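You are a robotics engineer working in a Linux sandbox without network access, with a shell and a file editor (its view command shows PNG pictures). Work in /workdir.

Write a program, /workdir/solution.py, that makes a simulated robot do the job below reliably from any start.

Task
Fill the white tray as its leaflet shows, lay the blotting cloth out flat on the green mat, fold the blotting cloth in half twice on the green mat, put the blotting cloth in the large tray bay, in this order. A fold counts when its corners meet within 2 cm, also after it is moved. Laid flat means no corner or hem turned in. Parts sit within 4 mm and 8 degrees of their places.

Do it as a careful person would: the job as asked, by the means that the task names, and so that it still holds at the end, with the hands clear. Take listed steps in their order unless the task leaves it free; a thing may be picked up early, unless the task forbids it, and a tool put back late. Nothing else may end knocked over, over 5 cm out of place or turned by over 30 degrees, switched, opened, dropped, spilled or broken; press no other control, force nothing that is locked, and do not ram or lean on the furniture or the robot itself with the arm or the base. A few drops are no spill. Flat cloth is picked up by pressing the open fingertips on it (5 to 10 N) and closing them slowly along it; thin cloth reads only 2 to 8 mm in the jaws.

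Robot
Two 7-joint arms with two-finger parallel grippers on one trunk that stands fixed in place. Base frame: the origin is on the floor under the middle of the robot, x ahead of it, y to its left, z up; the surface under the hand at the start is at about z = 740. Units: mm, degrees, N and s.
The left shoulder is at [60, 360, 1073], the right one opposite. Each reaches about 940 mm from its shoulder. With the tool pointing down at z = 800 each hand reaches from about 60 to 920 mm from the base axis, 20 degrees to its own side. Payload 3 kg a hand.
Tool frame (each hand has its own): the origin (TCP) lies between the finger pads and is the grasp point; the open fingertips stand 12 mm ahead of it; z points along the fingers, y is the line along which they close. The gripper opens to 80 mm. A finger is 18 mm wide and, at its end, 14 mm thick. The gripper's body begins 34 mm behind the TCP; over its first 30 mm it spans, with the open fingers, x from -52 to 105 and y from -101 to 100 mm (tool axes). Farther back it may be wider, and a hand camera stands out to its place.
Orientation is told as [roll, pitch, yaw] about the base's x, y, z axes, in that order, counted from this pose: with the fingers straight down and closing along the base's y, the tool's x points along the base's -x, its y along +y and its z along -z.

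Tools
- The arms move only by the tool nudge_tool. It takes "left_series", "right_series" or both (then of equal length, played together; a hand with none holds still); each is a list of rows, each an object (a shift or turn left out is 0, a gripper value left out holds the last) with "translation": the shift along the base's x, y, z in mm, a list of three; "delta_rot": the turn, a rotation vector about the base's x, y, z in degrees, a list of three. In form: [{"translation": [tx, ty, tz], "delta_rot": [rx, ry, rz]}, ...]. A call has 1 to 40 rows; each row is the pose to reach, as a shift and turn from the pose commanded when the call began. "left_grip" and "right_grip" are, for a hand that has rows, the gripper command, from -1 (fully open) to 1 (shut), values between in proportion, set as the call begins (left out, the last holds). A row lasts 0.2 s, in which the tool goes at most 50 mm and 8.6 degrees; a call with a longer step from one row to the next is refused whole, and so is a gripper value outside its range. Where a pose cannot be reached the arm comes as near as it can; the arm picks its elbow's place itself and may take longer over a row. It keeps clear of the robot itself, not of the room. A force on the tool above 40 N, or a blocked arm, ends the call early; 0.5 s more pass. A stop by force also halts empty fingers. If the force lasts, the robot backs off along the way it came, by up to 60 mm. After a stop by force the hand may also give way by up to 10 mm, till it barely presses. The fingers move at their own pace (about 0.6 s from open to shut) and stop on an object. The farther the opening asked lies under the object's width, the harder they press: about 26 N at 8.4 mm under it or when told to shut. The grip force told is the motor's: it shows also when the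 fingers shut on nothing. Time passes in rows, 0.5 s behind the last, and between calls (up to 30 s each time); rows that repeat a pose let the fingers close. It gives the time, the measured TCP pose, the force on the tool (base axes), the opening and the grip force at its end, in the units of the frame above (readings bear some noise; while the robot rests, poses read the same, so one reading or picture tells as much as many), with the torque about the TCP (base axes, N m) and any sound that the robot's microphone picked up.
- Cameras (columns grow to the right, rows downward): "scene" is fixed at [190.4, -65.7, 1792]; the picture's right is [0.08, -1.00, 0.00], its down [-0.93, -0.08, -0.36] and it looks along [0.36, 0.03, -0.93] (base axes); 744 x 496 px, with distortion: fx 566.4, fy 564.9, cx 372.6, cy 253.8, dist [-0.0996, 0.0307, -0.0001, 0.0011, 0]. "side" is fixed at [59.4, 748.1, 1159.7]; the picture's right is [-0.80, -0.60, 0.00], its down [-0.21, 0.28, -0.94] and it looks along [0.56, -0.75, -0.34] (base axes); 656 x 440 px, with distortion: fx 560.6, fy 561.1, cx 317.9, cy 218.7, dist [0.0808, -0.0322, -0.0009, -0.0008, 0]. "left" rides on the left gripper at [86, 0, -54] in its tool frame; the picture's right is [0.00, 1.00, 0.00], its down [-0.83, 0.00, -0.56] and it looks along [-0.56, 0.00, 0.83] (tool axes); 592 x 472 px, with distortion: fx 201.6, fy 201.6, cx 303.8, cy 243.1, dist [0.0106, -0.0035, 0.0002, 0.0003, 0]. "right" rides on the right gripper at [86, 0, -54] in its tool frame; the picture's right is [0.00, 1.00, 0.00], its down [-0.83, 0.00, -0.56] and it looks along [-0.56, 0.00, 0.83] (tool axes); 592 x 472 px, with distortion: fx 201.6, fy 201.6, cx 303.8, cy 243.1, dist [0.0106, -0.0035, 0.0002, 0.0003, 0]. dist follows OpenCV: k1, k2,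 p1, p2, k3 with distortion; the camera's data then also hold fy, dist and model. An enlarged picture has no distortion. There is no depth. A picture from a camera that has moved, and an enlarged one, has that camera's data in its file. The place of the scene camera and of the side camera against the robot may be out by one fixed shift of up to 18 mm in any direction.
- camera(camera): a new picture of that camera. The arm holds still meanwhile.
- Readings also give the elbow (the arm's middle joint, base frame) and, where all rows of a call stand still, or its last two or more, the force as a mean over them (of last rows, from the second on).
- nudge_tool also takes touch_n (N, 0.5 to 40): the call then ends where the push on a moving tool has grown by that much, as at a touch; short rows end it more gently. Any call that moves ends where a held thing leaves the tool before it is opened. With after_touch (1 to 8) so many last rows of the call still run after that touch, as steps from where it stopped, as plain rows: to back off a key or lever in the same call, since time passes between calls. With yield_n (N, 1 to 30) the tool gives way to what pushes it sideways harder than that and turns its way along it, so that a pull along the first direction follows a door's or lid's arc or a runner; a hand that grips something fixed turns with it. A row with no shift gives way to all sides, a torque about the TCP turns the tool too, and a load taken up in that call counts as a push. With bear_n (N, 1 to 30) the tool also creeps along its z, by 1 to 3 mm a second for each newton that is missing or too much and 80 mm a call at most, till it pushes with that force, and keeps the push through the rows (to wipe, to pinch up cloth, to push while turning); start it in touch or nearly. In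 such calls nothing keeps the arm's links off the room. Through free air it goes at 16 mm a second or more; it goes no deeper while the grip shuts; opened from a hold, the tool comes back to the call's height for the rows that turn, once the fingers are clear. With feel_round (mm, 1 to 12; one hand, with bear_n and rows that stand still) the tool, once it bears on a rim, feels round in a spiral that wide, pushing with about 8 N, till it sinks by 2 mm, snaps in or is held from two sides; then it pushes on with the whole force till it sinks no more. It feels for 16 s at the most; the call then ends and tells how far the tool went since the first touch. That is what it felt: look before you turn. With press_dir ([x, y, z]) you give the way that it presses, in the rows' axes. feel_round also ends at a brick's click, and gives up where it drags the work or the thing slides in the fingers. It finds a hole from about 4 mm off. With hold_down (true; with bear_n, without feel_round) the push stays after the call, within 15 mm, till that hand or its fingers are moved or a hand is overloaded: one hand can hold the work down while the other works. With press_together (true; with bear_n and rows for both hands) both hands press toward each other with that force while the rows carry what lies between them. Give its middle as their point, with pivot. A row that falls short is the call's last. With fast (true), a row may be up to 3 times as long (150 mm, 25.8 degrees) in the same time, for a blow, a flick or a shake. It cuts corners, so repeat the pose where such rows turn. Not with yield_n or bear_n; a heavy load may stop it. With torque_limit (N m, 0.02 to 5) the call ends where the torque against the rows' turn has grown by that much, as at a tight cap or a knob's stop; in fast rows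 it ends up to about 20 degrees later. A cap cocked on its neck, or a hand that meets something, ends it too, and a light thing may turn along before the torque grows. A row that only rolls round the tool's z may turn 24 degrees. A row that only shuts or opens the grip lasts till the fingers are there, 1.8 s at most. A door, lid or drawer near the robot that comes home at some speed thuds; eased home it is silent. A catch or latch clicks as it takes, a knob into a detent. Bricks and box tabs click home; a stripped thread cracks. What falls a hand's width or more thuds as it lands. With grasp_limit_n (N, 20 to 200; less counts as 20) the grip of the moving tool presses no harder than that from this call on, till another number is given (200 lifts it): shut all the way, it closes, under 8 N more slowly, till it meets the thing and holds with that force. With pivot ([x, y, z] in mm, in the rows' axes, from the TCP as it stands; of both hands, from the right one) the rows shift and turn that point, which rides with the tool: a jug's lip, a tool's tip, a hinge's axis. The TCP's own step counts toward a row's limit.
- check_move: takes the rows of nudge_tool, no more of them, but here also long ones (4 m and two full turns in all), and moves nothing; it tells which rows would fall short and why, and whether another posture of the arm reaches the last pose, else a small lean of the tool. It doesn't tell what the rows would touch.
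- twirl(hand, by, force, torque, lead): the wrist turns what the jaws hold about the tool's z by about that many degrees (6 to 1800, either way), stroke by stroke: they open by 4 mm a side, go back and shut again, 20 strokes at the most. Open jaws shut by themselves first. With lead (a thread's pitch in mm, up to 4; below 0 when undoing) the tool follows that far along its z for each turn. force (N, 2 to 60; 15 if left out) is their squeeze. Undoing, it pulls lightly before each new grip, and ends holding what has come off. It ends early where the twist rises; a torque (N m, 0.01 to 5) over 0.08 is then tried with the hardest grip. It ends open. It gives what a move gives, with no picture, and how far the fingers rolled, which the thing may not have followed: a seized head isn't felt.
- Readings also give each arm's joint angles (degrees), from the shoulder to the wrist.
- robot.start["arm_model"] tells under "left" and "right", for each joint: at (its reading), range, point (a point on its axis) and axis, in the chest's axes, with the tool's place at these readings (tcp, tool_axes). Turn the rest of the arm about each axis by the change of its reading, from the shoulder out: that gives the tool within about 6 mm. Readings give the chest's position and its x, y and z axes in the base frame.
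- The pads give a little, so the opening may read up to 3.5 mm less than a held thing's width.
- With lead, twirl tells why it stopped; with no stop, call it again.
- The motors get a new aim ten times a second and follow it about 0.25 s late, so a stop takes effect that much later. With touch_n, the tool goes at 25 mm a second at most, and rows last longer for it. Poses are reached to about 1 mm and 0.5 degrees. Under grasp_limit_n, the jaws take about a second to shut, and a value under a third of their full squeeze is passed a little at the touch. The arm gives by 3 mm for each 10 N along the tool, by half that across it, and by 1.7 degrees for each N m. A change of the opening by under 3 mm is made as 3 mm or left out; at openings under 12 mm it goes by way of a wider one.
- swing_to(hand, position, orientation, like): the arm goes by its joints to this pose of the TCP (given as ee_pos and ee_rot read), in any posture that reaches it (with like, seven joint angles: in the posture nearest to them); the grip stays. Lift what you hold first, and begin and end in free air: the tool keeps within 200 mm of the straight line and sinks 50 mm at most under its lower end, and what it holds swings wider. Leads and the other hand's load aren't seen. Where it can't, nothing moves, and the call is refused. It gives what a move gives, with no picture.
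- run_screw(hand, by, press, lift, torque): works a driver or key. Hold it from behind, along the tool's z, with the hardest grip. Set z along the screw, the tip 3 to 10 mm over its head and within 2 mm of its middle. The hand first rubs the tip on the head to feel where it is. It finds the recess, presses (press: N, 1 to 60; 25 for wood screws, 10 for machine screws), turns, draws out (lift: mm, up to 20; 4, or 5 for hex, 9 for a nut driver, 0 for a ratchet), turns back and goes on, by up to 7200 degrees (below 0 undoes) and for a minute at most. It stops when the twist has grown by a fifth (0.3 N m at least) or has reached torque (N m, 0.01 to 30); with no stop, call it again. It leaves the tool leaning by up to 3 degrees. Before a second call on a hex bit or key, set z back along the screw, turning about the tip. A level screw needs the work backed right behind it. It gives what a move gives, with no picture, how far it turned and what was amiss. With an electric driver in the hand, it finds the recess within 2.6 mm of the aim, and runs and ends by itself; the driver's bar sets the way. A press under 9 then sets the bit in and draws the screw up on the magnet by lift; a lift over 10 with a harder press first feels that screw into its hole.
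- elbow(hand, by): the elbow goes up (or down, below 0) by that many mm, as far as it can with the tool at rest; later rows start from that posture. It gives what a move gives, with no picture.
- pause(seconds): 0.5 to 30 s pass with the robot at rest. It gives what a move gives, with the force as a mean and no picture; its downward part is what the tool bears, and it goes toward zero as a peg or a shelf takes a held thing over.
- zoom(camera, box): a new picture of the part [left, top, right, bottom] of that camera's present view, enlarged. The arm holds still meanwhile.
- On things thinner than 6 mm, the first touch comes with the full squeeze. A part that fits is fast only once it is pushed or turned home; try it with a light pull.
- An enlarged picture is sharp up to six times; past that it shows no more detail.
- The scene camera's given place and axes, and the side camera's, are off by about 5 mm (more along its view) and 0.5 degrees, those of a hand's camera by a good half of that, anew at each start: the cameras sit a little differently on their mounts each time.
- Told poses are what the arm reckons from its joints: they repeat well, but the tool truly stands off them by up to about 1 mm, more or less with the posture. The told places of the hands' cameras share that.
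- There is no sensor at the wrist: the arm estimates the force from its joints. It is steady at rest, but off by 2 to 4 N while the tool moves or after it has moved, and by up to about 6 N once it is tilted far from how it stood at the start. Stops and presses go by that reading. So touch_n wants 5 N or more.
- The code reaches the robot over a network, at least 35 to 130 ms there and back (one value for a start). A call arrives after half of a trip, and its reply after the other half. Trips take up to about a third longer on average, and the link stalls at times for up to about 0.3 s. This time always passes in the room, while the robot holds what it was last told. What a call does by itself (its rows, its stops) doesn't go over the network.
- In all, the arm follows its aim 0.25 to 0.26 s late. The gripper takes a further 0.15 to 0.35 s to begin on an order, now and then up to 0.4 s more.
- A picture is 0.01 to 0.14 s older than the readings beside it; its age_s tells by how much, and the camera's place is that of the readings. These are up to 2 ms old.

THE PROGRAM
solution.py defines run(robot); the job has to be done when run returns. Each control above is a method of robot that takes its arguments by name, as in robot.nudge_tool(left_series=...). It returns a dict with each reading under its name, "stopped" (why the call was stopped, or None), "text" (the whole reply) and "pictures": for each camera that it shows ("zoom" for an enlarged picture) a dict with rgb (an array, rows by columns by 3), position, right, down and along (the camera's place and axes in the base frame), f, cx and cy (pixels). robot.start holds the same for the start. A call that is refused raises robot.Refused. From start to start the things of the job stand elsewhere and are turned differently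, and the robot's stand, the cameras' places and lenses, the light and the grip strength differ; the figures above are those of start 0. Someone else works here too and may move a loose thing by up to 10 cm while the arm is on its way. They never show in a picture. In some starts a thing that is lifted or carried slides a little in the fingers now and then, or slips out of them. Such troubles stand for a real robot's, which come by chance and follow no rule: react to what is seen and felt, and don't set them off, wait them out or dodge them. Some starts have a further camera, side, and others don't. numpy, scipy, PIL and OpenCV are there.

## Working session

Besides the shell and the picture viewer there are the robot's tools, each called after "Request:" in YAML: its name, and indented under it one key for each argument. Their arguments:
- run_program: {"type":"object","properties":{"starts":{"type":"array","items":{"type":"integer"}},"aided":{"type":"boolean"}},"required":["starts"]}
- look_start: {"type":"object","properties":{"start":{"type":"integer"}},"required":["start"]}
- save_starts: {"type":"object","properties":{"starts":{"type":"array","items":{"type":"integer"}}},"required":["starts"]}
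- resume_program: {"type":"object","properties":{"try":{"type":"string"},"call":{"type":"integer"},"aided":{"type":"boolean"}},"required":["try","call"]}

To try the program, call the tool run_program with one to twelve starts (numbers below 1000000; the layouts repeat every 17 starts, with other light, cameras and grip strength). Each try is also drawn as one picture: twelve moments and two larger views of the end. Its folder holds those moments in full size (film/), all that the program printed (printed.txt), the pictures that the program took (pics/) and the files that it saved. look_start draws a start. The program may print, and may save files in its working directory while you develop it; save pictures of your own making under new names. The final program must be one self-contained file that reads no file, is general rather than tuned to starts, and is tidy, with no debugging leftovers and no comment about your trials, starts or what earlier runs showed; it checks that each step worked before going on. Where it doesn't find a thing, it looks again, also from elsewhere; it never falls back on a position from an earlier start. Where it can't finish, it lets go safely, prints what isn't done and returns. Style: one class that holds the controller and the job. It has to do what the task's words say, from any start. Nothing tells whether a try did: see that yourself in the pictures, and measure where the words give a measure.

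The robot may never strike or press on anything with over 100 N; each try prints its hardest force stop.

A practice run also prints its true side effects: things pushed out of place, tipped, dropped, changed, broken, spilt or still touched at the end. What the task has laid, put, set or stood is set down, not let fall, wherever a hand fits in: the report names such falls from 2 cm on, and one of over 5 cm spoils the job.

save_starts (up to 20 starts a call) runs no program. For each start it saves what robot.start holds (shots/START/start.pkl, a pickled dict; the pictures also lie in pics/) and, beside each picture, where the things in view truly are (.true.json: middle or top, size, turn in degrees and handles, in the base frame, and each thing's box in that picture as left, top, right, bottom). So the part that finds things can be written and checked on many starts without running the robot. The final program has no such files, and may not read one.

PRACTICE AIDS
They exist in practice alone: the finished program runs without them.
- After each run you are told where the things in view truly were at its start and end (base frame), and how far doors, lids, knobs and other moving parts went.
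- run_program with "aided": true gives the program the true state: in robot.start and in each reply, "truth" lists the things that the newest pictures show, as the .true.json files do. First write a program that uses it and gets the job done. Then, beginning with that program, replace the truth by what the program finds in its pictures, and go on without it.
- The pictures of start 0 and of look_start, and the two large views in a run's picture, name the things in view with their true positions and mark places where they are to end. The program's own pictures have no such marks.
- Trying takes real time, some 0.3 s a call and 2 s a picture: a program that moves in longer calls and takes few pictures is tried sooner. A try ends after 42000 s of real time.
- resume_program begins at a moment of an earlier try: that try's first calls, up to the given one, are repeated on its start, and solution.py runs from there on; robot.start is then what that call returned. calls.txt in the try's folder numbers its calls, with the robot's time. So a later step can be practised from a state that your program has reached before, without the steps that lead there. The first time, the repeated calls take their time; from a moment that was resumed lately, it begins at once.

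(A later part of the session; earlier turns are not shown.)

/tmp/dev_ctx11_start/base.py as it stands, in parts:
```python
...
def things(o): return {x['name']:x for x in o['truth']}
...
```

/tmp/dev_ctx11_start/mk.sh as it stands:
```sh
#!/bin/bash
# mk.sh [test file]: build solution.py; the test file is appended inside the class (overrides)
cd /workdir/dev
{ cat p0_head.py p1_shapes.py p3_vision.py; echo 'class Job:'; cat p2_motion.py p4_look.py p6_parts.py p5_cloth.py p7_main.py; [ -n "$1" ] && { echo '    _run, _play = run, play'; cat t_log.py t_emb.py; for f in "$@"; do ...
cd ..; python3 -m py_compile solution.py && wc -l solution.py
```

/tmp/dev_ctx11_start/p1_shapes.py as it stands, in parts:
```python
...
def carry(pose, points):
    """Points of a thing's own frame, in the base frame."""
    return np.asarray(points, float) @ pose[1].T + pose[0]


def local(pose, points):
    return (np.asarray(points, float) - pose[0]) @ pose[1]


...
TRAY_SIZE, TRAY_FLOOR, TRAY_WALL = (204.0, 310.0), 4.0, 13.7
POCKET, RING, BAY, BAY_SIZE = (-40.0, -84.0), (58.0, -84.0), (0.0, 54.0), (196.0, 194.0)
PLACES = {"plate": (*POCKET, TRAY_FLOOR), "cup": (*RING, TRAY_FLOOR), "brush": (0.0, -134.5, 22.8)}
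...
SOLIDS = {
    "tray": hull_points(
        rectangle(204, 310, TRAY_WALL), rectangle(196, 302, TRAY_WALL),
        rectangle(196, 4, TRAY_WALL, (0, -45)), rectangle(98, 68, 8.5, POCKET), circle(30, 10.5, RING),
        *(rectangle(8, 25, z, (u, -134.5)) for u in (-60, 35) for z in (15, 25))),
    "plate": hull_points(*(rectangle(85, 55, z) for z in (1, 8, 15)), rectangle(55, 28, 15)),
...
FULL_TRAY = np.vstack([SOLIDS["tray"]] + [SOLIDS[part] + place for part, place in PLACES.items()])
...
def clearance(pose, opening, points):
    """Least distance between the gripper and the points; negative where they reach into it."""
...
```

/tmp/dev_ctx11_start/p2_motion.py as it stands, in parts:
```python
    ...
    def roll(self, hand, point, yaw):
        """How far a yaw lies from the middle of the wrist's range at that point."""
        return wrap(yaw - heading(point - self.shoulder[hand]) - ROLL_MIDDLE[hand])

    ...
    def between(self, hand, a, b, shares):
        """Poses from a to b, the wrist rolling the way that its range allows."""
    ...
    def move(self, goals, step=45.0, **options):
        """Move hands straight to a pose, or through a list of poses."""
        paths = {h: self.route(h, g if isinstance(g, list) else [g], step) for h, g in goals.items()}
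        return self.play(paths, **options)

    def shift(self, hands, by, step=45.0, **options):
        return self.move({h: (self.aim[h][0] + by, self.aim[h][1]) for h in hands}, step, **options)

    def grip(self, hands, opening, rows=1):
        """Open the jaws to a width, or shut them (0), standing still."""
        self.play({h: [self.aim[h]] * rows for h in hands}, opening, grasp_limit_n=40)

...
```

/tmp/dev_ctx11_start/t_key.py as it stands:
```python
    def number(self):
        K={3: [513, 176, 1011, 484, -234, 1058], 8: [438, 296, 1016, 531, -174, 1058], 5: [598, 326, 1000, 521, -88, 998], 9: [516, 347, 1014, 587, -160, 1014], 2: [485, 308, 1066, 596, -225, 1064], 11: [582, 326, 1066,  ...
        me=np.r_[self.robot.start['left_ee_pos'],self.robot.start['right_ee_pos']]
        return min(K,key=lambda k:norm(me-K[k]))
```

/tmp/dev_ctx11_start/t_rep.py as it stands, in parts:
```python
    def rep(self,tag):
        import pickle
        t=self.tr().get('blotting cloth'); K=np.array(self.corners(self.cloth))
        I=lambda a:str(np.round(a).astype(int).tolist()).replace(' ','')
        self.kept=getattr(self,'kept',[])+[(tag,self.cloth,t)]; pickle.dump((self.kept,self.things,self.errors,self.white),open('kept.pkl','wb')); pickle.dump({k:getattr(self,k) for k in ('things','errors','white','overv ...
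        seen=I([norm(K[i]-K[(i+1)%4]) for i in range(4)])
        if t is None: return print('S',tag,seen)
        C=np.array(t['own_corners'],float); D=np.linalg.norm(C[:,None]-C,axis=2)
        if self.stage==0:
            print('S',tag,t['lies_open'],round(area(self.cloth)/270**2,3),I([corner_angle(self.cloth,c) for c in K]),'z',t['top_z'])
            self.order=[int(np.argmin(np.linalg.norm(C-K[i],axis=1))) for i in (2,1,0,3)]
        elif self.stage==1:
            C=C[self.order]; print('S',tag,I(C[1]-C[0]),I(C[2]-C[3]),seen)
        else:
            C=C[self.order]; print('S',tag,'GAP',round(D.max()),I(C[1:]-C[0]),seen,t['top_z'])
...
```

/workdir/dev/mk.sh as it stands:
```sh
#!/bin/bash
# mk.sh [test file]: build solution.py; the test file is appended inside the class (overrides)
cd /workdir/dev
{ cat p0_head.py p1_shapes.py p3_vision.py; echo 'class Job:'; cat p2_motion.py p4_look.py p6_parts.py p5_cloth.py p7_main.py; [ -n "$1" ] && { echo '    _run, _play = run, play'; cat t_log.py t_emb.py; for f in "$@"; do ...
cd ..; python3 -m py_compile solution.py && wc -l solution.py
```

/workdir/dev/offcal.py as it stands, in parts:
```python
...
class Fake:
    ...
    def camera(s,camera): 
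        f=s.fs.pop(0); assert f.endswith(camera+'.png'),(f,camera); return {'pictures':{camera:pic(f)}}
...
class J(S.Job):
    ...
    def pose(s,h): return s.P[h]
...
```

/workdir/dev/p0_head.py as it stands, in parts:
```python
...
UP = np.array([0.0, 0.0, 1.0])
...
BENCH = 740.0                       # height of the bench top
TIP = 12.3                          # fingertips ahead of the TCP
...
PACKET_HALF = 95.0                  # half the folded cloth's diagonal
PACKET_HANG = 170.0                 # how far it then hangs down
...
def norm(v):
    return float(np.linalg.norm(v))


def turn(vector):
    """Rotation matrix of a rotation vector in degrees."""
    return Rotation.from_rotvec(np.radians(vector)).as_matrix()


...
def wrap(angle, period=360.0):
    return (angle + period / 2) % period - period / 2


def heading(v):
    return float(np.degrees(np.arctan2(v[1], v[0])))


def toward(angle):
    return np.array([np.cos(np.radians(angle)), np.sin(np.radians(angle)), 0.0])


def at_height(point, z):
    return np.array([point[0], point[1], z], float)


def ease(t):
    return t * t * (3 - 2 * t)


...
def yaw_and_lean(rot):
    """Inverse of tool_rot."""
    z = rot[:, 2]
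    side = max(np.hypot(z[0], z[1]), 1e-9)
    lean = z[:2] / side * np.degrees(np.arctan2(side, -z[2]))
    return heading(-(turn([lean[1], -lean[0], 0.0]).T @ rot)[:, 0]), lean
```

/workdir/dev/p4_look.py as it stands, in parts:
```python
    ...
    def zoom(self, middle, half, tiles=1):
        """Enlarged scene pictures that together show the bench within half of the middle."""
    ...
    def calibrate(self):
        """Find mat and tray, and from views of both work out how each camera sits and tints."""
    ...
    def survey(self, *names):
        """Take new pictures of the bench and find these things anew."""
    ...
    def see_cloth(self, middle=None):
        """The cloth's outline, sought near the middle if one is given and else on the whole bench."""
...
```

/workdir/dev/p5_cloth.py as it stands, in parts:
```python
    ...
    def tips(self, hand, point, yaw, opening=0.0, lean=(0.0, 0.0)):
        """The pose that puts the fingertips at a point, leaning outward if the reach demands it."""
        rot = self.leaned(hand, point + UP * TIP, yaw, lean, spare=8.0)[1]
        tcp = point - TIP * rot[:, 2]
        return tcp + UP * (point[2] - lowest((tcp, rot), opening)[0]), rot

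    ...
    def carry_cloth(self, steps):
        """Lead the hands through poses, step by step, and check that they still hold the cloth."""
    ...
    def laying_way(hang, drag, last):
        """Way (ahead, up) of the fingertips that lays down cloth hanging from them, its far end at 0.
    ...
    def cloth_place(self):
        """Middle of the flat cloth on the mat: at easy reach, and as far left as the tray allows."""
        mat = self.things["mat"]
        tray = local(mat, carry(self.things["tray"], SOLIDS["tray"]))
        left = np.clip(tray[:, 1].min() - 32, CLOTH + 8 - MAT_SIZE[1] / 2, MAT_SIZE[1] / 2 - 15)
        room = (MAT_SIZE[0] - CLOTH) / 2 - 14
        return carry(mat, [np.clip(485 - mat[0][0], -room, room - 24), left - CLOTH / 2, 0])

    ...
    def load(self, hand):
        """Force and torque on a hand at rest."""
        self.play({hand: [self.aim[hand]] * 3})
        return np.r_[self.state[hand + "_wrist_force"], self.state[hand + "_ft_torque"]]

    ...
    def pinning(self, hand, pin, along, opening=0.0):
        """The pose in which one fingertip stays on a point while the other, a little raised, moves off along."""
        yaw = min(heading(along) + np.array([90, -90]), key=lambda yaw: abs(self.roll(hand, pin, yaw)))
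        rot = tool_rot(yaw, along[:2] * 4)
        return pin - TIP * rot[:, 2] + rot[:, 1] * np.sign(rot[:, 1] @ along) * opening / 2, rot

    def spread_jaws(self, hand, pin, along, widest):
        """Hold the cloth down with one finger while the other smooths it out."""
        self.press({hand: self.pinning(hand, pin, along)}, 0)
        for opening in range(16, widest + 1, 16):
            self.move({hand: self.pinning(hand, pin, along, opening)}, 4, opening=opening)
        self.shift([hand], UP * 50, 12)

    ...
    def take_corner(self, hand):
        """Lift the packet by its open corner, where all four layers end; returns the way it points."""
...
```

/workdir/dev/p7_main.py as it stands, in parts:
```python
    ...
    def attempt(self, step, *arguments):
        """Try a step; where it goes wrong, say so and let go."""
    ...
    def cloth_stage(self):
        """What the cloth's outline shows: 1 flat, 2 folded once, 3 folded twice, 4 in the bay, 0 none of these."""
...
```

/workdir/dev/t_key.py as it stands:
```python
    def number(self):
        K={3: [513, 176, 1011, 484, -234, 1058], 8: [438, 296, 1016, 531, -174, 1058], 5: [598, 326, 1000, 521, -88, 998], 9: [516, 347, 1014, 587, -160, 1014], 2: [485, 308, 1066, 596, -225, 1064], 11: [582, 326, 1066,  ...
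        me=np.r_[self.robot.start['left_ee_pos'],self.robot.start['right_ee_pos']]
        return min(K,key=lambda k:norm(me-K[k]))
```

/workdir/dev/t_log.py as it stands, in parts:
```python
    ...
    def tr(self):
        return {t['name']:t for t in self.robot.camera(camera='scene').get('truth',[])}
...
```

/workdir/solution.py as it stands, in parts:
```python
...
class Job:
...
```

View /tmp/a.png

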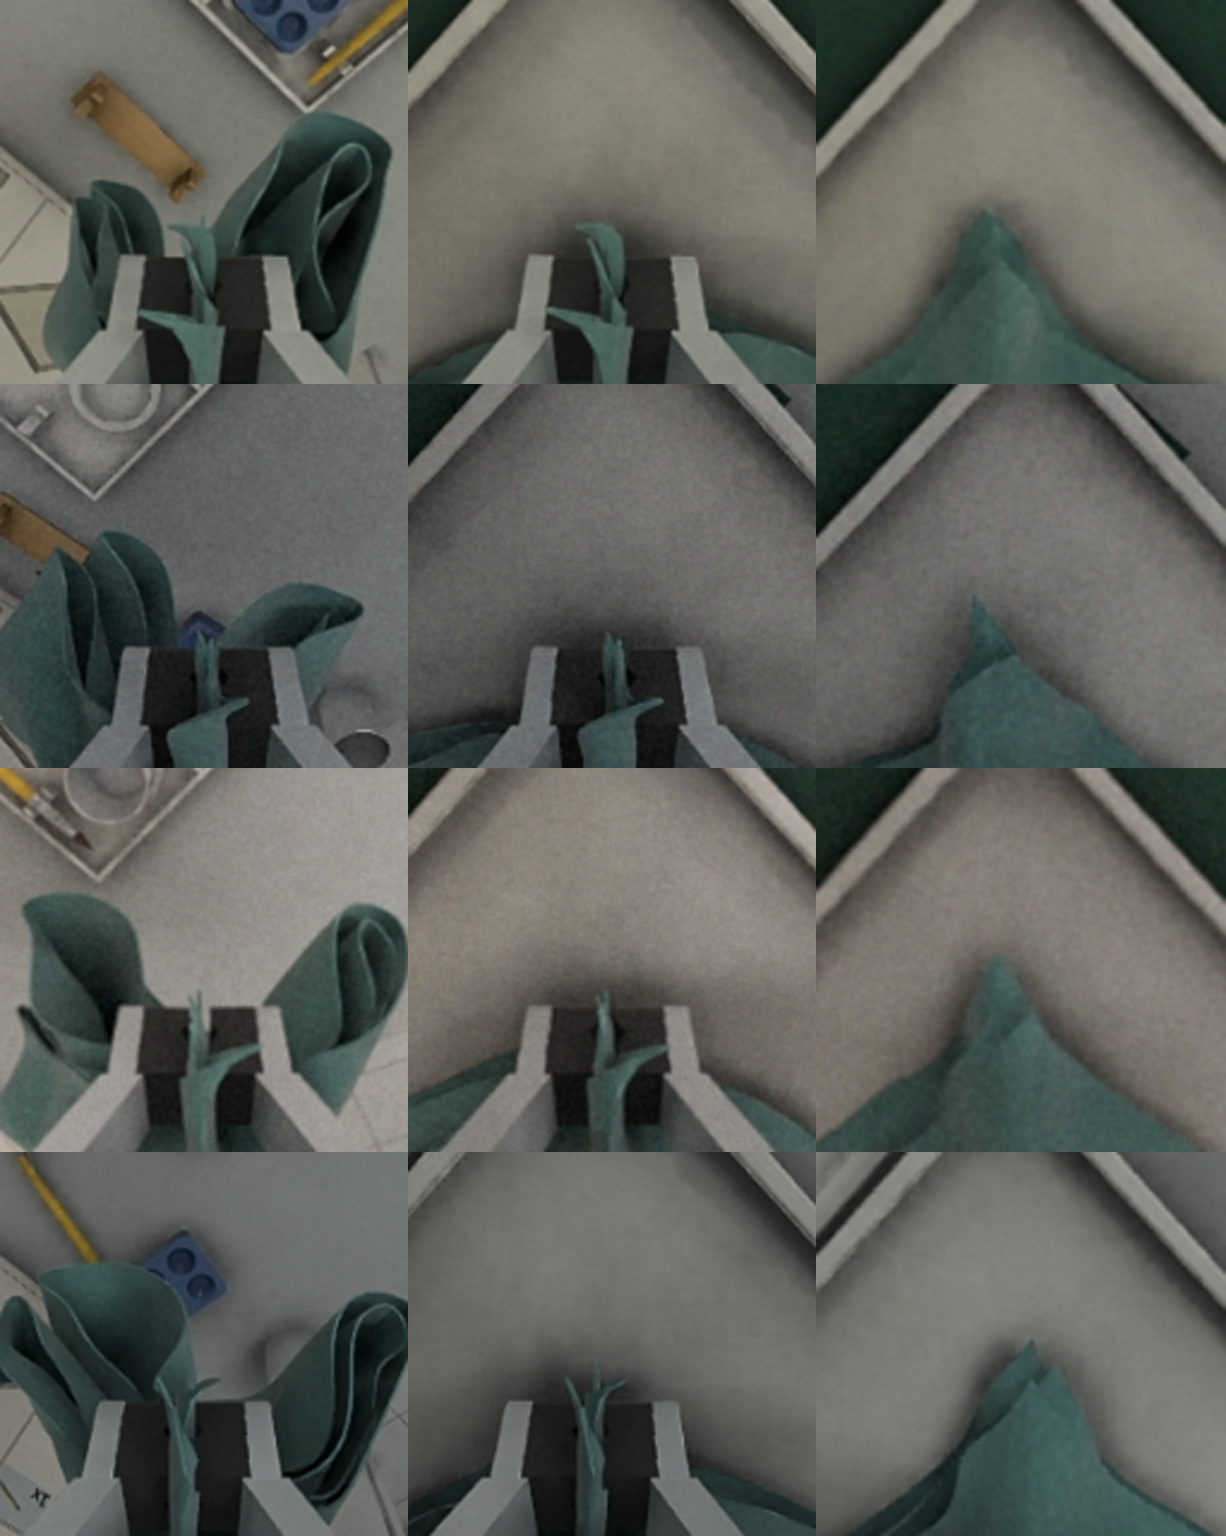

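```bash
cd /workdir && cat > dev/t_v9.py <<'E'
    def sub(self,tag,origin=None,hand='right'):
        r=self.robot.camera(camera=hand); t={t['name']:t for t in r.get('truth',[])}.get('blotting cloth') or self.tr().get('blotting cloth')
        if t is None: return
        C=np.array(t['own_corners'],float)[self.order]
        p,r=self.pose(hand); L=(C-carry((p,r),[0,0,TIP]))@r*[1,1,-1] if origin is None else local(origin,C)
        I=lambda a:'|'.join(','.join(str(int(round(v))) for v in r) for r in a)
        with open('sub.txt','a') as f: print(tag,round(np.linalg.norm(C[:,None]-C,axis=2).max()),I(L),file=f)
        self.C=C
    def way_into_bay(self, hand, yaw):
        tray = self.things["tray"]; parts=carry(tray,FULL_TRAY[len(SOLIDS['tray']):])
        bay = carry(tray, [*BAY, TRAY_FLOOR])
        def cost(angle):
            d=toward(angle); lean=d[:2]*self.P
            poses=[self.tips(hand,bay+d*s+UP*z,angle,0,lean) for s,z in ((-150,240),(63,self.H))]
            pin=self.pinning(hand,bay+d*30,d,72)
            return (abs(wrap(angle - yaw)) + sum(10 * max(0, abs(self.roll(hand, p[0], angle)) - 130)
                    + 10 * norm(yaw_and_lean(p[1])[1]-lean) for p in poses)
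                    + 50 * max(0, 8 - min(clearance(poses[1], 50, parts), clearance(pin, 72, parts))))
        angle=min(heading(tray[1][:, 0]) + np.array([45, 135, 225, 315]), key=cost)
        return angle,bay,cost(angle)
    def put_away(self):
        hand='right'; yaw=self.take_corner(hand); self.sub('up')
        angle,bay,c=self.way_into_bay(hand,yaw); print('P',self.P,'H',self.H,'angle',round(wrap(angle)),'cost',round(c),end=' ')
        d=toward(angle); lean=d[:2]*self.P; O=(bay,turn(UP*angle))
        way=[bay+d*(s*158/174-PACKET_HALF)+UP*z for s,z in self.laying_way(PACKET_HANG,36,self.H)]
        over=self.tips(hand,at_height(way[0],BENCH+PACKET_HANG+79),angle,0,lean)
        self.carry_cloth([{hand:p} for p in self.between(hand,self.aim[hand],over,ease(np.arange(1,21)/20))])
        self.zoom(bay,230)
        self.carry_cloth([{hand:self.tips(hand,p,angle,0,lean)} for p in way])
        self.sub('dn',O)
        self.grip([hand],50,4); self.sub('op',O)
        self.shift([hand],UP*50+d*25,12); self.grip([hand],0)
        self.move({hand:self.tips(hand,bay+d*80+UP*90,angle)},20); self.sub('rel',O)
        pin=bay+d*32+UP
        self.move({hand:self.pinning(hand,pin+UP*60,d)},20); self.spread_jaws(hand,pin,d,64); self.sub('sw1',O)
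        for side in (1,-1):
            a=toward(angle+45*side); pin=bay+d*PACKET_HALF-toward(angle-45*side)*14-a*50+UP
            self.move({hand:self.pinning(hand,pin+UP*50,a)},20,opening=0); self.spread_jaws(hand,pin,a,48); self.sub('sw',O)
    def run(self):
        import traceback
        i=[0,1,2,3,5,7,9,10,12,13,14,15].index(self.number()); self.P=[-38,-12,-38][i%3]; self.H=[22,38][i%2]
        self.fill_tray=lambda *a:None
        try:
            self.calibrate(); self.survey('tray','leaflet','rest',*PLACES); self.see_cloth()
            for self.stage,step in enumerate((self.spread_cloth,self.fold_across,self.fold_over,self.put_away)):
                self.attempt(step); self.see_cloth(carry(self.things["tray"], [*BAY, 0]) if self.stage == 3 else self.cloth_place()); self.rep(self.cloth_stage())
                if self.cloth_stage()!=self.stage+1: return
        except Exception as e:
            print(traceback.format_exc()[-400:] if not isinstance(e,Unfinished) else e)
E
bash dev/mk.sh dev/t_rep.py dev/t_key.py dev/t_v9.py
python3 - <<'E'
import sys,pickle,numpy as np,glob
sys.path.insert(0,'/workdir'); import solution as S
for d in sorted(glob.glob('/workdir/runs/073_start*')):
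    try: j=pickle.load(open(d+'/job.pkl','rb'))
    except: continue
    J=S.Job.__new__(S.Job); J.things=j['things']; J.shoulder={"left": np.array([60.0, 360.0, 1073.0]), "right": np.array([60.0, -360.0, 1073.0])}
    o=[]
    for J.P,J.H in ((-38,22),(-38,38),(-12,22)):
        a,b,c=J.way_into_bay('right',45.); o.append((round(S.wrap(a)),round(c)))
    print(d[-7:],b.round(),o)
E
```

```text
1656 solution.py
start17 [459.  25. 744.] [(64, 19), (64, 19), (64, 19)]
start18 [590. -70. 744.] [(53, 38), (53, 33), (53, 8)]
start19 [581.  24. 744.] [(136, 91), (136, 91), (46, 1)]
start20 [ 422. -151.  744.] [(45, 0), (45, 0), (45, 0)]
start21 [647.  49. 744.] [(137, 92), (137, 92), (47, 92)]
start24 [ 597. -146.  744.] [(49, 4), (49, 4), (49, 4)]
start25 [576.  40. 744.] [(134, 89), (134, 89), (44, 1)]
start26 [576.  20. 744.] [(135, 90), (135, 90), (45, 0)]
start28 [598.  76. 744.] [(134, 89), (134, 89), (44, 36)]
start29 [502.  28. 744.] [(37, 33), (37, 28), (37, 8)]
```

Request:
run_program:
  starts: [0,1,2,3,5,7,9,10,12,13,14,15]
  aided: true

```text
start 0: the program ran to its end; ended at 320 s after 173 calls; force stops 0; side effects: none; picture: runs/076_start0/film.png
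truly, at the start (base frame, mm): build-up tray middle [523.0, 42.0, 752.0], turned 110.0 degrees; welled mixing plate middle [729.0, 245.0, 747.0], turned 1.0 degrees; rinsing cup middle [709.0, 353.0, 765.0], turned -118.0 degrees; build-up brush middle [740.0, 14.0, 763.0], turned -89.0 degrees; blotting cloth middle [522.0, 296.0, 742.0], its own corners [[376.0, 333.0, 741.0], [398.0, 206.0, 741.0], [655.0, 198.0, 741.0], [606.0, 227.0, 752.0]], 59% lying open; green mat top [555.0, -255.0, 740.0], turned -90.0 degrees; large tray bay top [472.0, 24.0, 744.0], turned 110.0 degrees; premolar section middle [800.0, -103.0, 762.0], turned -90.0 degrees; premolar die middle [800.0, -144.0, 760.0], turned -90.0 degrees; wooden brush rest middle [739.0, 27.0, 752.0], turned -89.0 degrees; incisor section middle [801.0, -186.0, 763.0], turned -90.0 degrees; molar die middle [800.0, -228.0, 760.0], turned -90.0 degrees; double molar section middle [845.0, -102.0, 762.0], turned -90.0 degrees; canine die middle [845.0, -144.0, 760.0], turned -90.0 degrees; single molar section middle [845.0, -186.0, 762.0], turned -90.0 degrees
truly, at the end (base frame, mm): build-up tray middle [522.0, 31.0, 752.0], turned 110.0 degrees; welled mixing plate middle [729.0, 245.0, 747.0], turned 1.0 degrees; rinsing cup middle [709.0, 353.0, 765.0], turned -118.0 degrees; build-up brush middle [740.0, 14.0, 763.0], turned -89.0 degrees; blotting cloth middle [501.0, 125.0, 757.0], its own corners [[439.0, 162.0, 746.0], [449.0, 135.0, 751.0], [512.0, 221.0, 743.0], [509.0, 218.0, 747.0]], 23% lying open; green mat top [555.0, -255.0, 740.0], turned -90.0 degrees; large tray bay top [471.0, 12.0, 744.0], turned 110.0 degrees
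S 1 0.99 0.997 [106,93,88,90] z 747.0
S 2 [3,2,1] [-2,-7,10] [275,137,277,135]
S 3 GAP 5 [[2,2,1],[1,1,1],[1,4,3]] [137,136,137,141] 754.0
P -38 H 22 angle 65 cost 21 S 0 GAP 107 [[-10,27,-5],[60,83,-4],[63,86,-8]] [52,173,47,137] 783.0

start 1: the program ran to its end; ended at 341 s after 169 calls; force stops 0; side effects: none; picture: runs/076_start1/film.png
truly, at the start (base frame, mm): build-up tray middle [572.0, -49.0, 752.0], turned -157.0 degrees; welled mixing plate middle [748.0, 207.0, 747.0], turned -87.0 degrees; rinsing cup middle [746.0, 304.0, 765.0], turned 85.0 degrees; build-up brush middle [816.0, 158.0, 744.0], turned 83.0 degrees; blotting cloth middle [567.0, 256.0, 742.0], its own corners [[418.0, 282.0, 741.0], [450.0, 156.0, 741.0], [707.0, 168.0, 741.0], [656.0, 193.0, 752.0]], 60% lying open; green mat top [605.0, -305.0, 740.0], turned -90.0 degrees; large tray bay top [593.0, -99.0, 744.0], turned -157.0 degrees; premolar section middle [850.0, -153.0, 762.0], turned -90.0 degrees; premolar die middle [850.0, -194.0, 760.0], turned -90.0 degrees; incisor section middle [851.0, -236.0, 763.0], turned -90.0 degrees; molar die middle [850.0, -278.0, 760.0], turned -90.0 degrees; double molar section middle [895.0, -152.0, 762.0], turned -90.0 degrees; canine die middle [895.0, -194.0, 760.0], turned -90.0 degrees; single molar section middle [895.0, -236.0, 762.0], turned -90.0 degrees; wooden brush rest middle [781.0, 74.0, 752.0], turned -101.0 degrees; die rack middle [895.0, -215.0, 753.0], turned -90.0 degrees
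truly, at the end (base frame, mm): build-up tray middle [587.0, -14.0, 752.0], turned -171.0 degrees; welled mixing plate middle [748.0, 207.0, 747.0], turned -87.0 degrees; rinsing cup middle [746.0, 304.0, 765.0], turned 85.0 degrees; build-up brush middle [816.0, 158.0, 744.0], turned 83.0 degrees; blotting cloth middle [641.0, 20.0, 761.0], its own corners [[566.0, 17.0, 754.0], [632.0, -14.0, 745.0], [577.0, 56.0, 760.0], [575.0, 34.0, 767.0]], 18% lying open; green mat top [605.0, -305.0, 740.0], turned -90.0 degrees; large tray bay top [595.0, -68.0, 744.0], turned -171.0 degrees
S 1 0.98 0.998 [96,93,93,98] z 746.0
S 2 [2,2,1] [-5,-6,0] [274,136,278,132]
S 3 GAP 6 [[2,3,1],[-1,3,2],[3,4,3]] [135,135,136,140] 755.0
P -12 H 38 angle 53 cost 8 S 0 GAP 90 [[-66,31,9],[-57,48,22],[-55,70,15]] [156,39,92,118] 791.0

start 2: the program ran to its end; ended at 356 s after 184 calls; force stops 0; side effects: none; picture: runs/076_start2/film.png
truly, at the start (base frame, mm): build-up tray middle [582.0, -47.0, 752.0], turned 15.0 degrees; welled mixing plate middle [757.0, 234.0, 747.0], turned -91.0 degrees; rinsing cup middle [817.0, 324.0, 765.0], turned -179.0 degrees; build-up brush middle [823.0, 192.0, 744.0], turned -97.0 degrees; blotting cloth middle [572.0, 246.0, 742.0], its own corners [[426.0, 283.0, 741.0], [448.0, 156.0, 741.0], [705.0, 148.0, 741.0], [656.0, 177.0, 752.0]], 59% lying open; green mat top [605.0, -305.0, 740.0], turned -90.0 degrees; large tray bay top [568.0, 5.0, 744.0], turned 15.0 degrees; incisor section middle [851.0, -236.0, 763.0], turned -90.0 degrees; premolar die middle [850.0, -194.0, 760.0], turned -90.0 degrees; molar die middle [850.0, -278.0, 760.0], turned -90.0 degrees; premolar section middle [850.0, -153.0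, 762.0], turned -90.0 degrees; single molar section middle [895.0, -236.0, 762.0], turned -90.0 degrees; canine die middle [895.0, -194.0, 760.0], turned -90.0 degrees; canine section middle [895.0, -278.0, 763.0], turned -90.0 degrees; double molar section middle [895.0, -152.0, 762.0], turned -90.0 degrees; die rack middle [895.0, -215.0, 753.0], turned -90.0 degrees
truly, at the end (base frame, mm): build-up tray middle [585.0, -27.0, 752.0], turned -1.0 degrees; welled mixing plate middle [779.0, 192.0, 747.0], turned -91.0 degrees; rinsing cup middle [817.0, 324.0, 765.0], turned -179.0 degrees; build-up brush middle [823.0, 192.0, 744.0], turned -97.0 degrees; blotting cloth middle [493.0, 124.0, 761.0], its own corners [[521.0, 108.0, 781.0], [511.0, 97.0, 784.0], [434.0, 182.0, 765.0], [449.0, 180.0, 782.0]], 17% lying open; green mat top [605.0, -305.0, 740.0], turned -90.0 degrees; large tray bay top [586.0, 27.0, 744.0], turned -1.0 degrees
S 1 0.99 1.013 [98,92,88,90] z 747.0
S 2 [1,2,1] [-2,-8,7] [280,137,277,134]
S 3 GAP 7 [[2,4,1],[-1,7,1],[1,7,2]] [139,135,137,142] 758.0
P -38 H 22 angle 135 cost 91 S 0 GAP 116 [[10,11,-3],[-62,83,-2],[-77,85,-19]] [124,101,90,106] 800.0

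start 3: the program ran to its end; ended at 333 s after 171 calls; force stops 0; side effects: none; picture: runs/076_start3/film.png
truly, at the start (base frame, mm): build-up tray middle [418.0, -139.0, 752.0], turned 174.0 degrees; welled mixing plate middle [666.0, 179.0, 747.0], turned 90.0 degrees; rinsing cup middle [685.0, 291.0, 765.0], turned 95.0 degrees; build-up brush middle [669.0, 133.0, 759.0], turned 117.0 degrees; blotting cloth middle [404.0, 193.0, 743.0], its own corners [[260.0, 232.0, 741.0], [279.0, 105.0, 741.0], [535.0, 93.0, 741.0], [487.0, 123.0, 752.0]], 59% lying open; green mat top [455.0, -355.0, 740.0], turned -90.0 degrees; large tray bay top [413.0, -193.0, 744.0], turned 174.0 degrees; wooden brush rest middle [645.0, -23.0, 752.0], turned -90.0 degrees; premolar section middle [700.0, -203.0, 762.0], turned -90.0 degrees; premolar die middle [700.0, -244.0, 760.0], turned -90.0 degrees; incisor section middle [701.0, -286.0, 763.0], turned -90.0 degrees; molar die middle [700.0, -328.0, 760.0], turned -90.0 degrees; double molar section middle [745.0, -202.0, 762.0], turned -90.0 degrees; canine die middle [745.0, -244.0, 760.0], turned -90.0 degrees; single molar section middle [745.0, -286.0, 762.0], turned -90.0 degrees; build-up tray leaflet middle [865.0, 75.0, 873.0], turned -96.0 degrees
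truly, at the end (base frame, mm): build-up tray middle [419.0, -95.0, 752.0], turned 180.0 degrees; welled mixing plate middle [666.0, 179.0, 747.0], turned 90.0 degrees; rinsing cup middle [685.0, 291.0, 765.0], turned 95.0 degrees; build-up brush middle [669.0, 133.0, 759.0], turned 117.0 degrees; blotting cloth middle [514.0, -54.0, 756.0], its own corners [[580.0, 7.0, 742.0], [568.0, -10.0, 756.0], [572.0, 10.0, 741.0], [571.0, 15.0, 742.0]], 22% lying open; green mat top [455.0, -355.0, 740.0], turned -90.0 degrees; large tray bay top [418.0, -149.0, 744.0], turned 180.0 degrees; ball nut middle [535.0, -593.0, 752.0], turned -90.0 degrees; ball nut middle [535.0, -727.0, 752.0], turned -90.0 degrees; joint cover middle [602.0, -593.0, 747.0], turned -90.0 degrees; joint cover middle [602.0, -727.0, 747.0], turned -90.0 degrees
S 1 0.98 1.007 [106,93,90,92] z 747.0
S 2 [0,2,1] [-8,-10,6] [279,136,280,128]
S 3 GAP 6 [[0,2,0],[-2,4,1],[4,3,2]] [137,132,136,141] 757.0
P -38 H 38 angle 45 cost 2 S 0 GAP 29 [[12,17,-14],[3,25,-14],[4,20,-15]] [72,134,132,135] 776.0

start 5: the program ran to its end; ended at 302 s after 157 calls; force stops 0; side effects: none; picture: runs/076_start5/film.png
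truly, at the start (base frame, mm): build-up tray middle [523.0, -11.0, 752.0], turned 85.0 degrees; welled mixing plate middle [746.0, 240.0, 747.0], turned -90.0 degrees; rinsing cup middle [715.0, 365.0, 765.0], turned -61.0 degrees; build-up brush middle [758.0, 158.0, 753.0], turned -81.0 degrees; blotting cloth middle [522.0, 296.0, 742.0], its own corners [[376.0, 333.0, 741.0], [398.0, 206.0, 741.0], [655.0, 198.0, 741.0], [606.0, 227.0, 752.0]], 59% lying open; green mat top [555.0, -255.0, 740.0], turned -90.0 degrees; large tray bay top [470.0, -6.0, 744.0], turned 85.0 degrees; premolar section middle [800.0, -103.0, 762.0], turned -90.0 degrees; premolar die middle [800.0, -144.0, 760.0], turned -90.0 degrees; build-up tray leaflet middle [894.0, 176.0, 873.0], turned -88.0 degrees; wooden brush rest middle [745.0, 77.0, 752.0], turned -90.0 degrees; incisor section middle [801.0, -186.0, 763.0], turned -90.0 degrees; molar die middle [800.0, -228.0, 760.0], turned -90.0 degrees; double molar section middle [845.0, -102.0, 762.0], turned -90.0 degrees; canine die middle [845.0, -144.0, 760.0], turned -90.0 degrees; single molar section middle [845.0, -186.0, 762.0], turned -90.0 degrees
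truly, at the end (base frame, mm): build-up tray middle [525.0, -9.0, 752.0], turned 84.0 degrees; welled mixing plate middle [746.0, 240.0, 747.0], turned -90.0 degrees; rinsing cup middle [715.0, 365.0, 765.0], turned -61.0 degrees; build-up brush middle [758.0, 158.0, 753.0], turned -81.0 degrees; blotting cloth middle [556.0, 63.0, 767.0], its own corners [[526.0, 55.0, 745.0], [527.0, 71.0, 750.0], [539.0, 37.0, 755.0], [513.0, 42.0, 745.0]], 15% lying open; green mat top [555.0, -255.0, 740.0], turned -90.0 degrees; large tray bay top [471.0, -4.0, 744.0], turned 84.0 degrees
S 1 0.99 1.004 [98,93,92,88] z 747.0
S 2 [2,0,1] [-4,-7,7] [276,137,279,132]
S 3 GAP 5 [[3,1,1],[2,0,2],[4,0,3]] [137,135,138,139] 755.0
P -12 H 22 angle 40 cost 6 S 0 GAP 36 [[-1,-16,-5],[-14,-29,-5],[12,-34,5]] [105,75,101,126] 802.0

start 7: the program ran to its end; ended at 363 s after 180 calls; force stops 0; side effects: none; picture: runs/076_start7/film.png
truly, at the start (base frame, mm): build-up tray middle [591.0, -134.0, 752.0], turned -156.0 degrees; welled mixing plate middle [820.0, 153.0, 747.0], turned 34.0 degrees; rinsing cup middle [709.0, 309.0, 765.0], turned 28.0 degrees; build-up brush middle [838.0, -40.0, 763.0], turned -116.0 degrees; blotting cloth middle [555.0, 192.0, 743.0], its own corners [[409.0, 230.0, 741.0], [431.0, 101.0, 741.0], [688.0, 95.0, 741.0], [638.0, 123.0, 753.0]], 59% lying open; green mat top [605.0, -355.0, 740.0], turned -90.0 degrees; large tray bay top [614.0, -183.0, 744.0], turned -156.0 degrees; premolar die middle [850.0, -244.0, 760.0], turned -90.0 degrees; premolar section middle [850.0, -203.0, 762.0], turned -90.0 degrees; incisor section middle [851.0, -286.0, 763.0], turned -90.0 degrees; molar die middle [850.0, -328.0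, 760.0], turned -90.0 degrees; canine die middle [895.0, -244.0, 760.0], turned -90.0 degrees; double molar section middle [895.0, -202.0, 762.0], turned -90.0 degrees; single molar section middle [895.0, -286.0, 762.0], turned -90.0 degrees; die rack middle [895.0, -265.0, 753.0], turned -90.0 degrees; canine section middle [895.0, -328.0, 763.0], turned -90.0 degrees
truly, at the end (base frame, mm): build-up tray middle [591.0, -91.0, 752.0], turned -175.0 degrees; welled mixing plate middle [820.0, 153.0, 747.0], turned 34.0 degrees; rinsing cup middle [709.0, 309.0, 765.0], turned 28.0 degrees; build-up brush middle [838.0, -40.0, 763.0], turned -116.0 degrees; blotting cloth middle [661.0, -52.0, 758.0], its own corners [[647.0, 5.0, 748.0], [615.0, -42.0, 770.0], [700.0, 32.0, 746.0], [696.0, 35.0, 754.0]], 22% lying open; green mat top [605.0, -355.0, 740.0], turned -90.0 degrees; large tray bay top [596.0, -145.0, 744.0], turned -175.0 degrees
S 1 1.0 1.02 [99,93,92,92] z 748.0
S 2 [-1,1,0] [-14,-10,3] [271,134,277,138]
S 3 GAP 15 [[-1,2,0],[3,0,4],[14,1,3]] [139,141,136,138] 759.0
P -38 H 38 angle 50 cost 6 S 0 GAP 115 [[32,47,-22],[81,77,-16],[85,74,-24]] [124,108,135,127] 782.0

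start 9: the program ran to its end; ended at 336 s after 173 calls; force stops 0; side effects: none; picture: runs/076_start9/film.png
truly, at the start (base frame, mm): build-up tray middle [577.0, -73.0, 752.0], turned -14.0 degrees; welled mixing plate middle [812.0, 237.0, 747.0], turned -107.0 degrees; rinsing cup middle [778.0, 344.0, 765.0], turned -141.0 degrees; build-up brush middle [847.0, 148.0, 744.0], turned 91.0 degrees; blotting cloth middle [562.0, 254.0, 742.0], its own corners [[421.0, 309.0, 741.0], [428.0, 179.0, 741.0], [682.0, 142.0, 741.0], [638.0, 176.0, 752.0]], 59% lying open; green mat top [605.0, -305.0, 740.0], turned -90.0 degrees; large tray bay top [591.0, -20.0, 744.0], turned -14.0 degrees; premolar section middle [850.0, -153.0, 762.0], turned -90.0 degrees; premolar die middle [850.0, -194.0, 760.0], turned -90.0 degrees; incisor section middle [851.0, -236.0, 763.0], turned -90.0 degrees; molar die middle [850.0, -278.0, 760.0], turned -90.0 degrees; wooden brush rest middle [795.0, 27.0, 752.0], turned -90.0 degrees; double molar section middle [895.0, -152.0, 762.0], turned -90.0 degrees; canine die middle [895.0, -194.0, 760.0], turned -90.0 degrees; single molar section middle [895.0, -236.0, 762.0], turned -90.0 degrees; die rack middle [895.0, -215.0, 753.0], turned -90.0 degrees
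truly, at the end (base frame, mm): build-up tray middle [578.0, -33.0, 752.0], turned 1.0 degrees; welled mixing plate middle [812.0, 237.0, 747.0], turned -107.0 degrees; rinsing cup middle [778.0, 344.0, 765.0], turned -141.0 degrees; build-up brush middle [847.0, 148.0, 744.0], turned 91.0 degrees; blotting cloth middle [475.0, 108.0, 753.0], its own corners [[408.0, 173.0, 742.0], [425.0, 155.0, 753.0], [406.0, 152.0, 741.0], [401.0, 157.0, 744.0]], 21% lying open; green mat top [605.0, -305.0, 740.0], turned -90.0 degrees; large tray bay top [577.0, 21.0, 744.0], turned 1.0 degrees
S 1 1.0 1.014 [96,92,93,88] z 748.0
S 2 [-2,5,0] [-4,-8,0] [281,132,279,130]
S 3 GAP 7 [[-2,5,0],[-1,6,3],[3,5,3]] [138,133,138,139] 757.0
P -38 H 22 angle 136 cost 88 S 0 GAP 27 [[-17,18,-11],[-24,2,-9],[-19,-3,-12]] [153,56,151,123] 782.0

start 10: the program ran to its end; ended at 174 s after 82 calls; force stops 0; side effects: none; picture: runs/076_start10/film.png
truly, at the start (base frame, mm): build-up tray middle [529.0, -44.0, 752.0], turned 89.0 degrees; welled mixing plate middle [750.0, 101.0, 747.0], turned -105.0 degrees; rinsing cup middle [703.0, 217.0, 765.0], turned 73.0 degrees; build-up brush middle [779.0, 215.0, 744.0], turned 101.0 degrees; blotting cloth middle [522.0, 196.0, 742.0], its own corners [[376.0, 233.0, 741.0], [398.0, 106.0, 741.0], [655.0, 98.0, 741.0], [606.0, 127.0, 752.0]], 59% lying open; green mat top [555.0, -355.0, 740.0], turned -90.0 degrees; large tray bay top [475.0, -43.0, 744.0], turned 89.0 degrees; premolar section middle [800.0, -203.0, 762.0], turned -90.0 degrees; premolar die middle [800.0, -244.0, 760.0], turned -90.0 degrees; wooden brush rest middle [745.0, -23.0, 752.0], turned -90.0 degrees; incisor section middle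 [801.0, -286.0, 763.0], turned -90.0 degrees; molar die middle [800.0, -328.0, 760.0], turned -90.0 degrees
truly, at the end (base frame, mm): build-up tray middle [512.0, -152.0, 752.0], turned 87.0 degrees; welled mixing plate middle [750.0, 101.0, 747.0], turned -105.0 degrees; rinsing cup middle [703.0, 217.0, 765.0], turned 73.0 degrees; build-up brush middle [779.0, 215.0, 744.0], turned 101.0 degrees; blotting cloth middle [524.0, -407.0, 741.0], its own corners [[394.0, -548.0, 741.0], [664.0, -542.0, 741.0], [650.0, -266.0, 741.0], [383.0, -281.0, 743.0]], 98% lying open; green mat top [555.0, -355.0, 740.0], turned -90.0 degrees; large tray bay top [459.0, -149.0, 744.0], turned 87.0 degrees
S 0 0.98 1.008 [99,129,90,90] z 745.0

start 12: the program ran to its end; ended at 323 s after 167 calls; force stops 0; side effects: none; picture: runs/076_start12/film.png
truly, at the start (base frame, mm): build-up tray middle [508.0, 62.0, 752.0], turned 163.0 degrees; welled mixing plate middle [711.0, 270.0, 747.0], turned 176.0 degrees; rinsing cup middle [763.0, 403.0, 765.0], turned -57.0 degrees; build-up brush middle [771.0, 117.0, 763.0], turned -108.0 degrees; blotting cloth middle [500.0, 361.0, 743.0], its own corners [[359.0, 408.0, 741.0], [371.0, 277.0, 741.0], [625.0, 253.0, 741.0], [578.0, 286.0, 752.0]], 60% lying open; green mat top [555.0, -205.0, 740.0], turned -90.0 degrees; large tray bay top [492.0, 10.0, 744.0], turned 163.0 degrees; incisor section middle [801.0, -136.0, 763.0], turned -90.0 degrees; premolar die middle [800.0, -94.0, 760.0], turned -90.0 degrees; molar die middle [800.0, -178.0, 760.0], turned -90.0 degrees; premolar section middle [800.0, -53.0, 762.0], turned -90.0 degrees; single molar section middle [845.0, -136.0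, 762.0], turned -90.0 degrees; canine die middle [845.0, -94.0, 760.0], turned -90.0 degrees; canine section middle [845.0, -178.0, 763.0], turned -90.0 degrees; double molar section middle [845.0, -52.0, 762.0], turned -90.0 degrees; die rack middle [845.0, -115.0, 753.0], turned -90.0 degrees
truly, at the end (base frame, mm): build-up tray middle [508.0, 80.0, 752.0], turned 173.0 degrees; welled mixing plate middle [711.0, 270.0, 747.0], turned 176.0 degrees; rinsing cup middle [763.0, 403.0, 765.0], turned -57.0 degrees; build-up brush middle [771.0, 117.0, 763.0], turned -108.0 degrees; blotting cloth middle [604.0, 108.0, 756.0], its own corners [[673.0, 158.0, 742.0], [666.0, 153.0, 752.0], [670.0, 163.0, 741.0], [667.0, 164.0, 743.0]], 20% lying open; green mat top [555.0, -205.0, 740.0], turned -90.0 degrees; large tray bay top [502.0, 27.0, 744.0], turned 173.0 degrees
S 1 0.99 1.018 [102,93,92,93] z 746.0
S 2 [1,5,1] [-1,-6,2] [280,136,279,134]
S 3 GAP 7 [[1,4,1],[3,2,2],[6,3,3]] [138,139,138,140] 754.0
P -38 H 22 angle 38 cost 33 STOP ['put_away'] None S 0 GAP 15 [[7,5,-10],[1,11,-9],[4,10,-11]] [151,55,133,127] 778.0

start 13: the program ran to its end; ended at 323 s after 174 calls; force stops 0; side effects: none; picture: runs/076_start13/film.png
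truly, at the start (base frame, mm): build-up tray middle [472.0, 48.0, 752.0], turned 28.0 degrees; welled mixing plate middle [705.0, 303.0, 747.0], turned -78.0 degrees; rinsing cup middle [669.0, 415.0, 765.0], turned -75.0 degrees; build-up brush middle [733.0, 176.0, 744.0], turned 84.0 degrees; blotting cloth middle [481.0, 355.0, 742.0], its own corners [[337.0, 399.0, 741.0], [354.0, 270.0, 741.0], [610.0, 251.0, 741.0], [562.0, 282.0, 752.0]], 60% lying open; green mat top [505.0, -205.0, 740.0], turned -90.0 degrees; large tray bay top [447.0, 95.0, 744.0], turned 28.0 degrees; wooden brush rest middle [695.0, 127.0, 752.0], turned -90.0 degrees; build-up tray leaflet middle [870.0, 233.0, 873.0], turned -91.0 degrees
truly, at the end (base frame, mm): build-up tray middle [476.0, 71.0, 752.0], turned 8.0 degrees; welled mixing plate middle [705.0, 303.0, 747.0], turned -78.0 degrees; rinsing cup middle [669.0, 415.0, 765.0], turned -75.0 degrees; build-up brush middle [733.0, 176.0, 744.0], turned 84.0 degrees; blotting cloth middle [354.0, 201.0, 753.0], its own corners [[282.0, 248.0, 751.0], [318.0, 267.0, 741.0], [277.0, 243.0, 740.0], [277.0, 244.0, 746.0]], 22% lying open; green mat top [505.0, -205.0, 740.0], turned -90.0 degrees; large tray bay top [468.0, 125.0, 744.0], turned 8.0 degrees; ball nut middle [585.0, -577.0, 752.0], turned -90.0 degrees
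S 1 0.99 1.007 [98,93,88,92] z 747.0
S 2 [2,5,2] [-2,-7,6] [280,135,276,132]
S 3 GAP 8 [[2,6,1],[1,4,2],[4,5,4]] [138,135,137,140] 755.0
P -38 H 38 angle 144 cost 96 S 0 GAP 48 [[-36,-19,10],[-41,-23,5],[-41,-24,-1]] [124,73,142,136] 779.0

start 14: the program ran to its end; ended at 304 s after 154 calls; force stops 0; side effects: none; picture: runs/076_start14/film.png
truly, at the start (base frame, mm): build-up tray middle [515.0, -18.0, 752.0], turned -90.0 degrees; welled mixing plate middle [719.0, 164.0, 747.0], turned -109.0 degrees; rinsing cup middle [754.0, 265.0, 765.0], turned 149.0 degrees; build-up brush middle [743.0, -4.0, 763.0], turned -84.0 degrees; blotting cloth middle [537.0, 209.0, 743.0], its own corners [[391.0, 241.0, 741.0], [417.0, 114.0, 741.0], [672.0, 116.0, 741.0], [624.0, 144.0, 752.0]], 60% lying open; green mat top [555.0, -355.0, 740.0], turned -90.0 degrees; large tray bay top [569.0, -18.0, 744.0], turned -90.0 degrees; premolar die middle [800.0, -244.0, 760.0], turned -90.0 degrees; incisor section middle [801.0, -286.0, 763.0], turned -90.0 degrees; premolar section middle [800.0, -203.0, 762.0], turned -90.0 degrees; molar die middle [800.0, -328.0, 760.0], turned -90.0 degrees; single molar section middle [845.0, -286.0, 762.0], turned -90.0 degrees; canine die middle [845.0, -244.0, 760.0], turned -90.0 degrees; double molar section middle [845.0, -202.0, 762.0], turned -90.0 degrees; canine section middle [845.0, -328.0, 763.0], turned -90.0 degrees; die rack middle [845.0, -265.0, 753.0], turned -90.0 degrees
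truly, at the end (base frame, mm): build-up tray middle [514.0, -18.0, 752.0], turned -90.0 degrees; welled mixing plate middle [719.0, 164.0, 747.0], turned -109.0 degrees; rinsing cup middle [754.0, 265.0, 765.0], turned 149.0 degrees; build-up brush middle [743.0, -4.0, 763.0], turned -84.0 degrees; blotting cloth middle [667.0, 61.0, 761.0], its own corners [[609.0, 37.0, 746.0], [641.0, 45.0, 745.0], [604.0, 48.0, 745.0], [605.0, 45.0, 745.0]], 18% lying open; green mat top [555.0, -355.0, 740.0], turned -90.0 degrees; large tray bay top [568.0, -18.0, 744.0], turned -90.0 degrees
S 1 0.99 1.002 [99,93,93,95] z 746.0
S 2 [1,1,1] [-4,-6,2] [275,137,277,133]
S 3 GAP 8 [[1,0,1],[-4,2,1],[0,2,8]] [134,138,136,143] 758.0
P -12 H 22 angle 44 cost 2 S 0 GAP 37 [[-32,-8,1],[-36,0,0],[-37,3,0]] [71,116,118,118] 792.0

start 15: the program ran to its end; ended at 313 s after 162 calls; force stops 0; side effects: none; picture: runs/076_start15/film.png
truly, at the start (base frame, mm): build-up tray middle [574.0, -115.0, 752.0], turned 2.0 degrees; welled mixing plate middle [762.0, 104.0, 753.0], turned 171.0 degrees; rinsing cup middle [727.0, 219.0, 765.0], turned -79.0 degrees; build-up brush middle [784.0, 53.0, 745.0], turned 76.0 degrees; blotting cloth middle [504.0, 161.0, 743.0], its own corners [[359.0, 203.0, 741.0], [377.0, 74.0, 741.0], [633.0, 59.0, 741.0], [585.0, 90.0, 753.0]], 60% lying open; green mat top [555.0, -405.0, 740.0], turned -90.0 degrees; large tray bay top [572.0, -61.0, 744.0], turned 2.0 degrees; premolar die middle [800.0, -294.0, 760.0], turned -90.0 degrees; incisor section middle [801.0, -336.0, 763.0], turned -90.0 degrees; premolar section middle [800.0, -252.0, 762.0], turned -90.0 degrees; molar die middle [800.0, -378.0, 760.0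], turned -90.0 degrees; single molar section middle [845.0, -336.0, 762.0], turned -90.0 degrees; canine die middle [845.0, -294.0, 760.0], turned -90.0 degrees; double molar section middle [845.0, -252.0, 762.0], turned -90.0 degrees; canine section middle [845.0, -378.0, 763.0], turned -90.0 degrees; wooden brush rest middle [739.0, -85.0, 752.0], turned -95.0 degrees
truly, at the end (base frame, mm): build-up tray middle [573.0, -119.0, 752.0], turned 2.0 degrees; welled mixing plate middle [762.0, 104.0, 753.0], turned 171.0 degrees; rinsing cup middle [727.0, 219.0, 765.0], turned -79.0 degrees; build-up brush middle [784.0, 53.0, 745.0], turned 76.0 degrees; blotting cloth middle [663.0, 42.0, 753.0], its own corners [[644.0, 118.0, 763.0], [637.0, 101.0, 751.0], [710.0, 122.0, 741.0], [704.0, 126.0, 750.0]], 23% lying open; green mat top [555.0, -405.0, 740.0], turned -90.0 degrees; large tray bay top [571.0, -65.0, 744.0], turned 2.0 degrees
S 1 0.99 1.015 [104,92,93,85] z 746.0
S 2 [-2,4,1] [-2,-9,5] [282,134,277,133]
S 3 GAP 7 [[-2,5,0],[2,4,1],[5,5,2]] [137,138,137,139] 756.0
P -38 H 38 angle 48 cost 16 STOP ['put_away'] None S 0 GAP 77 [[7,17,12],[67,25,-1],[73,21,-10]] [130,105,137,135] 784.0
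```

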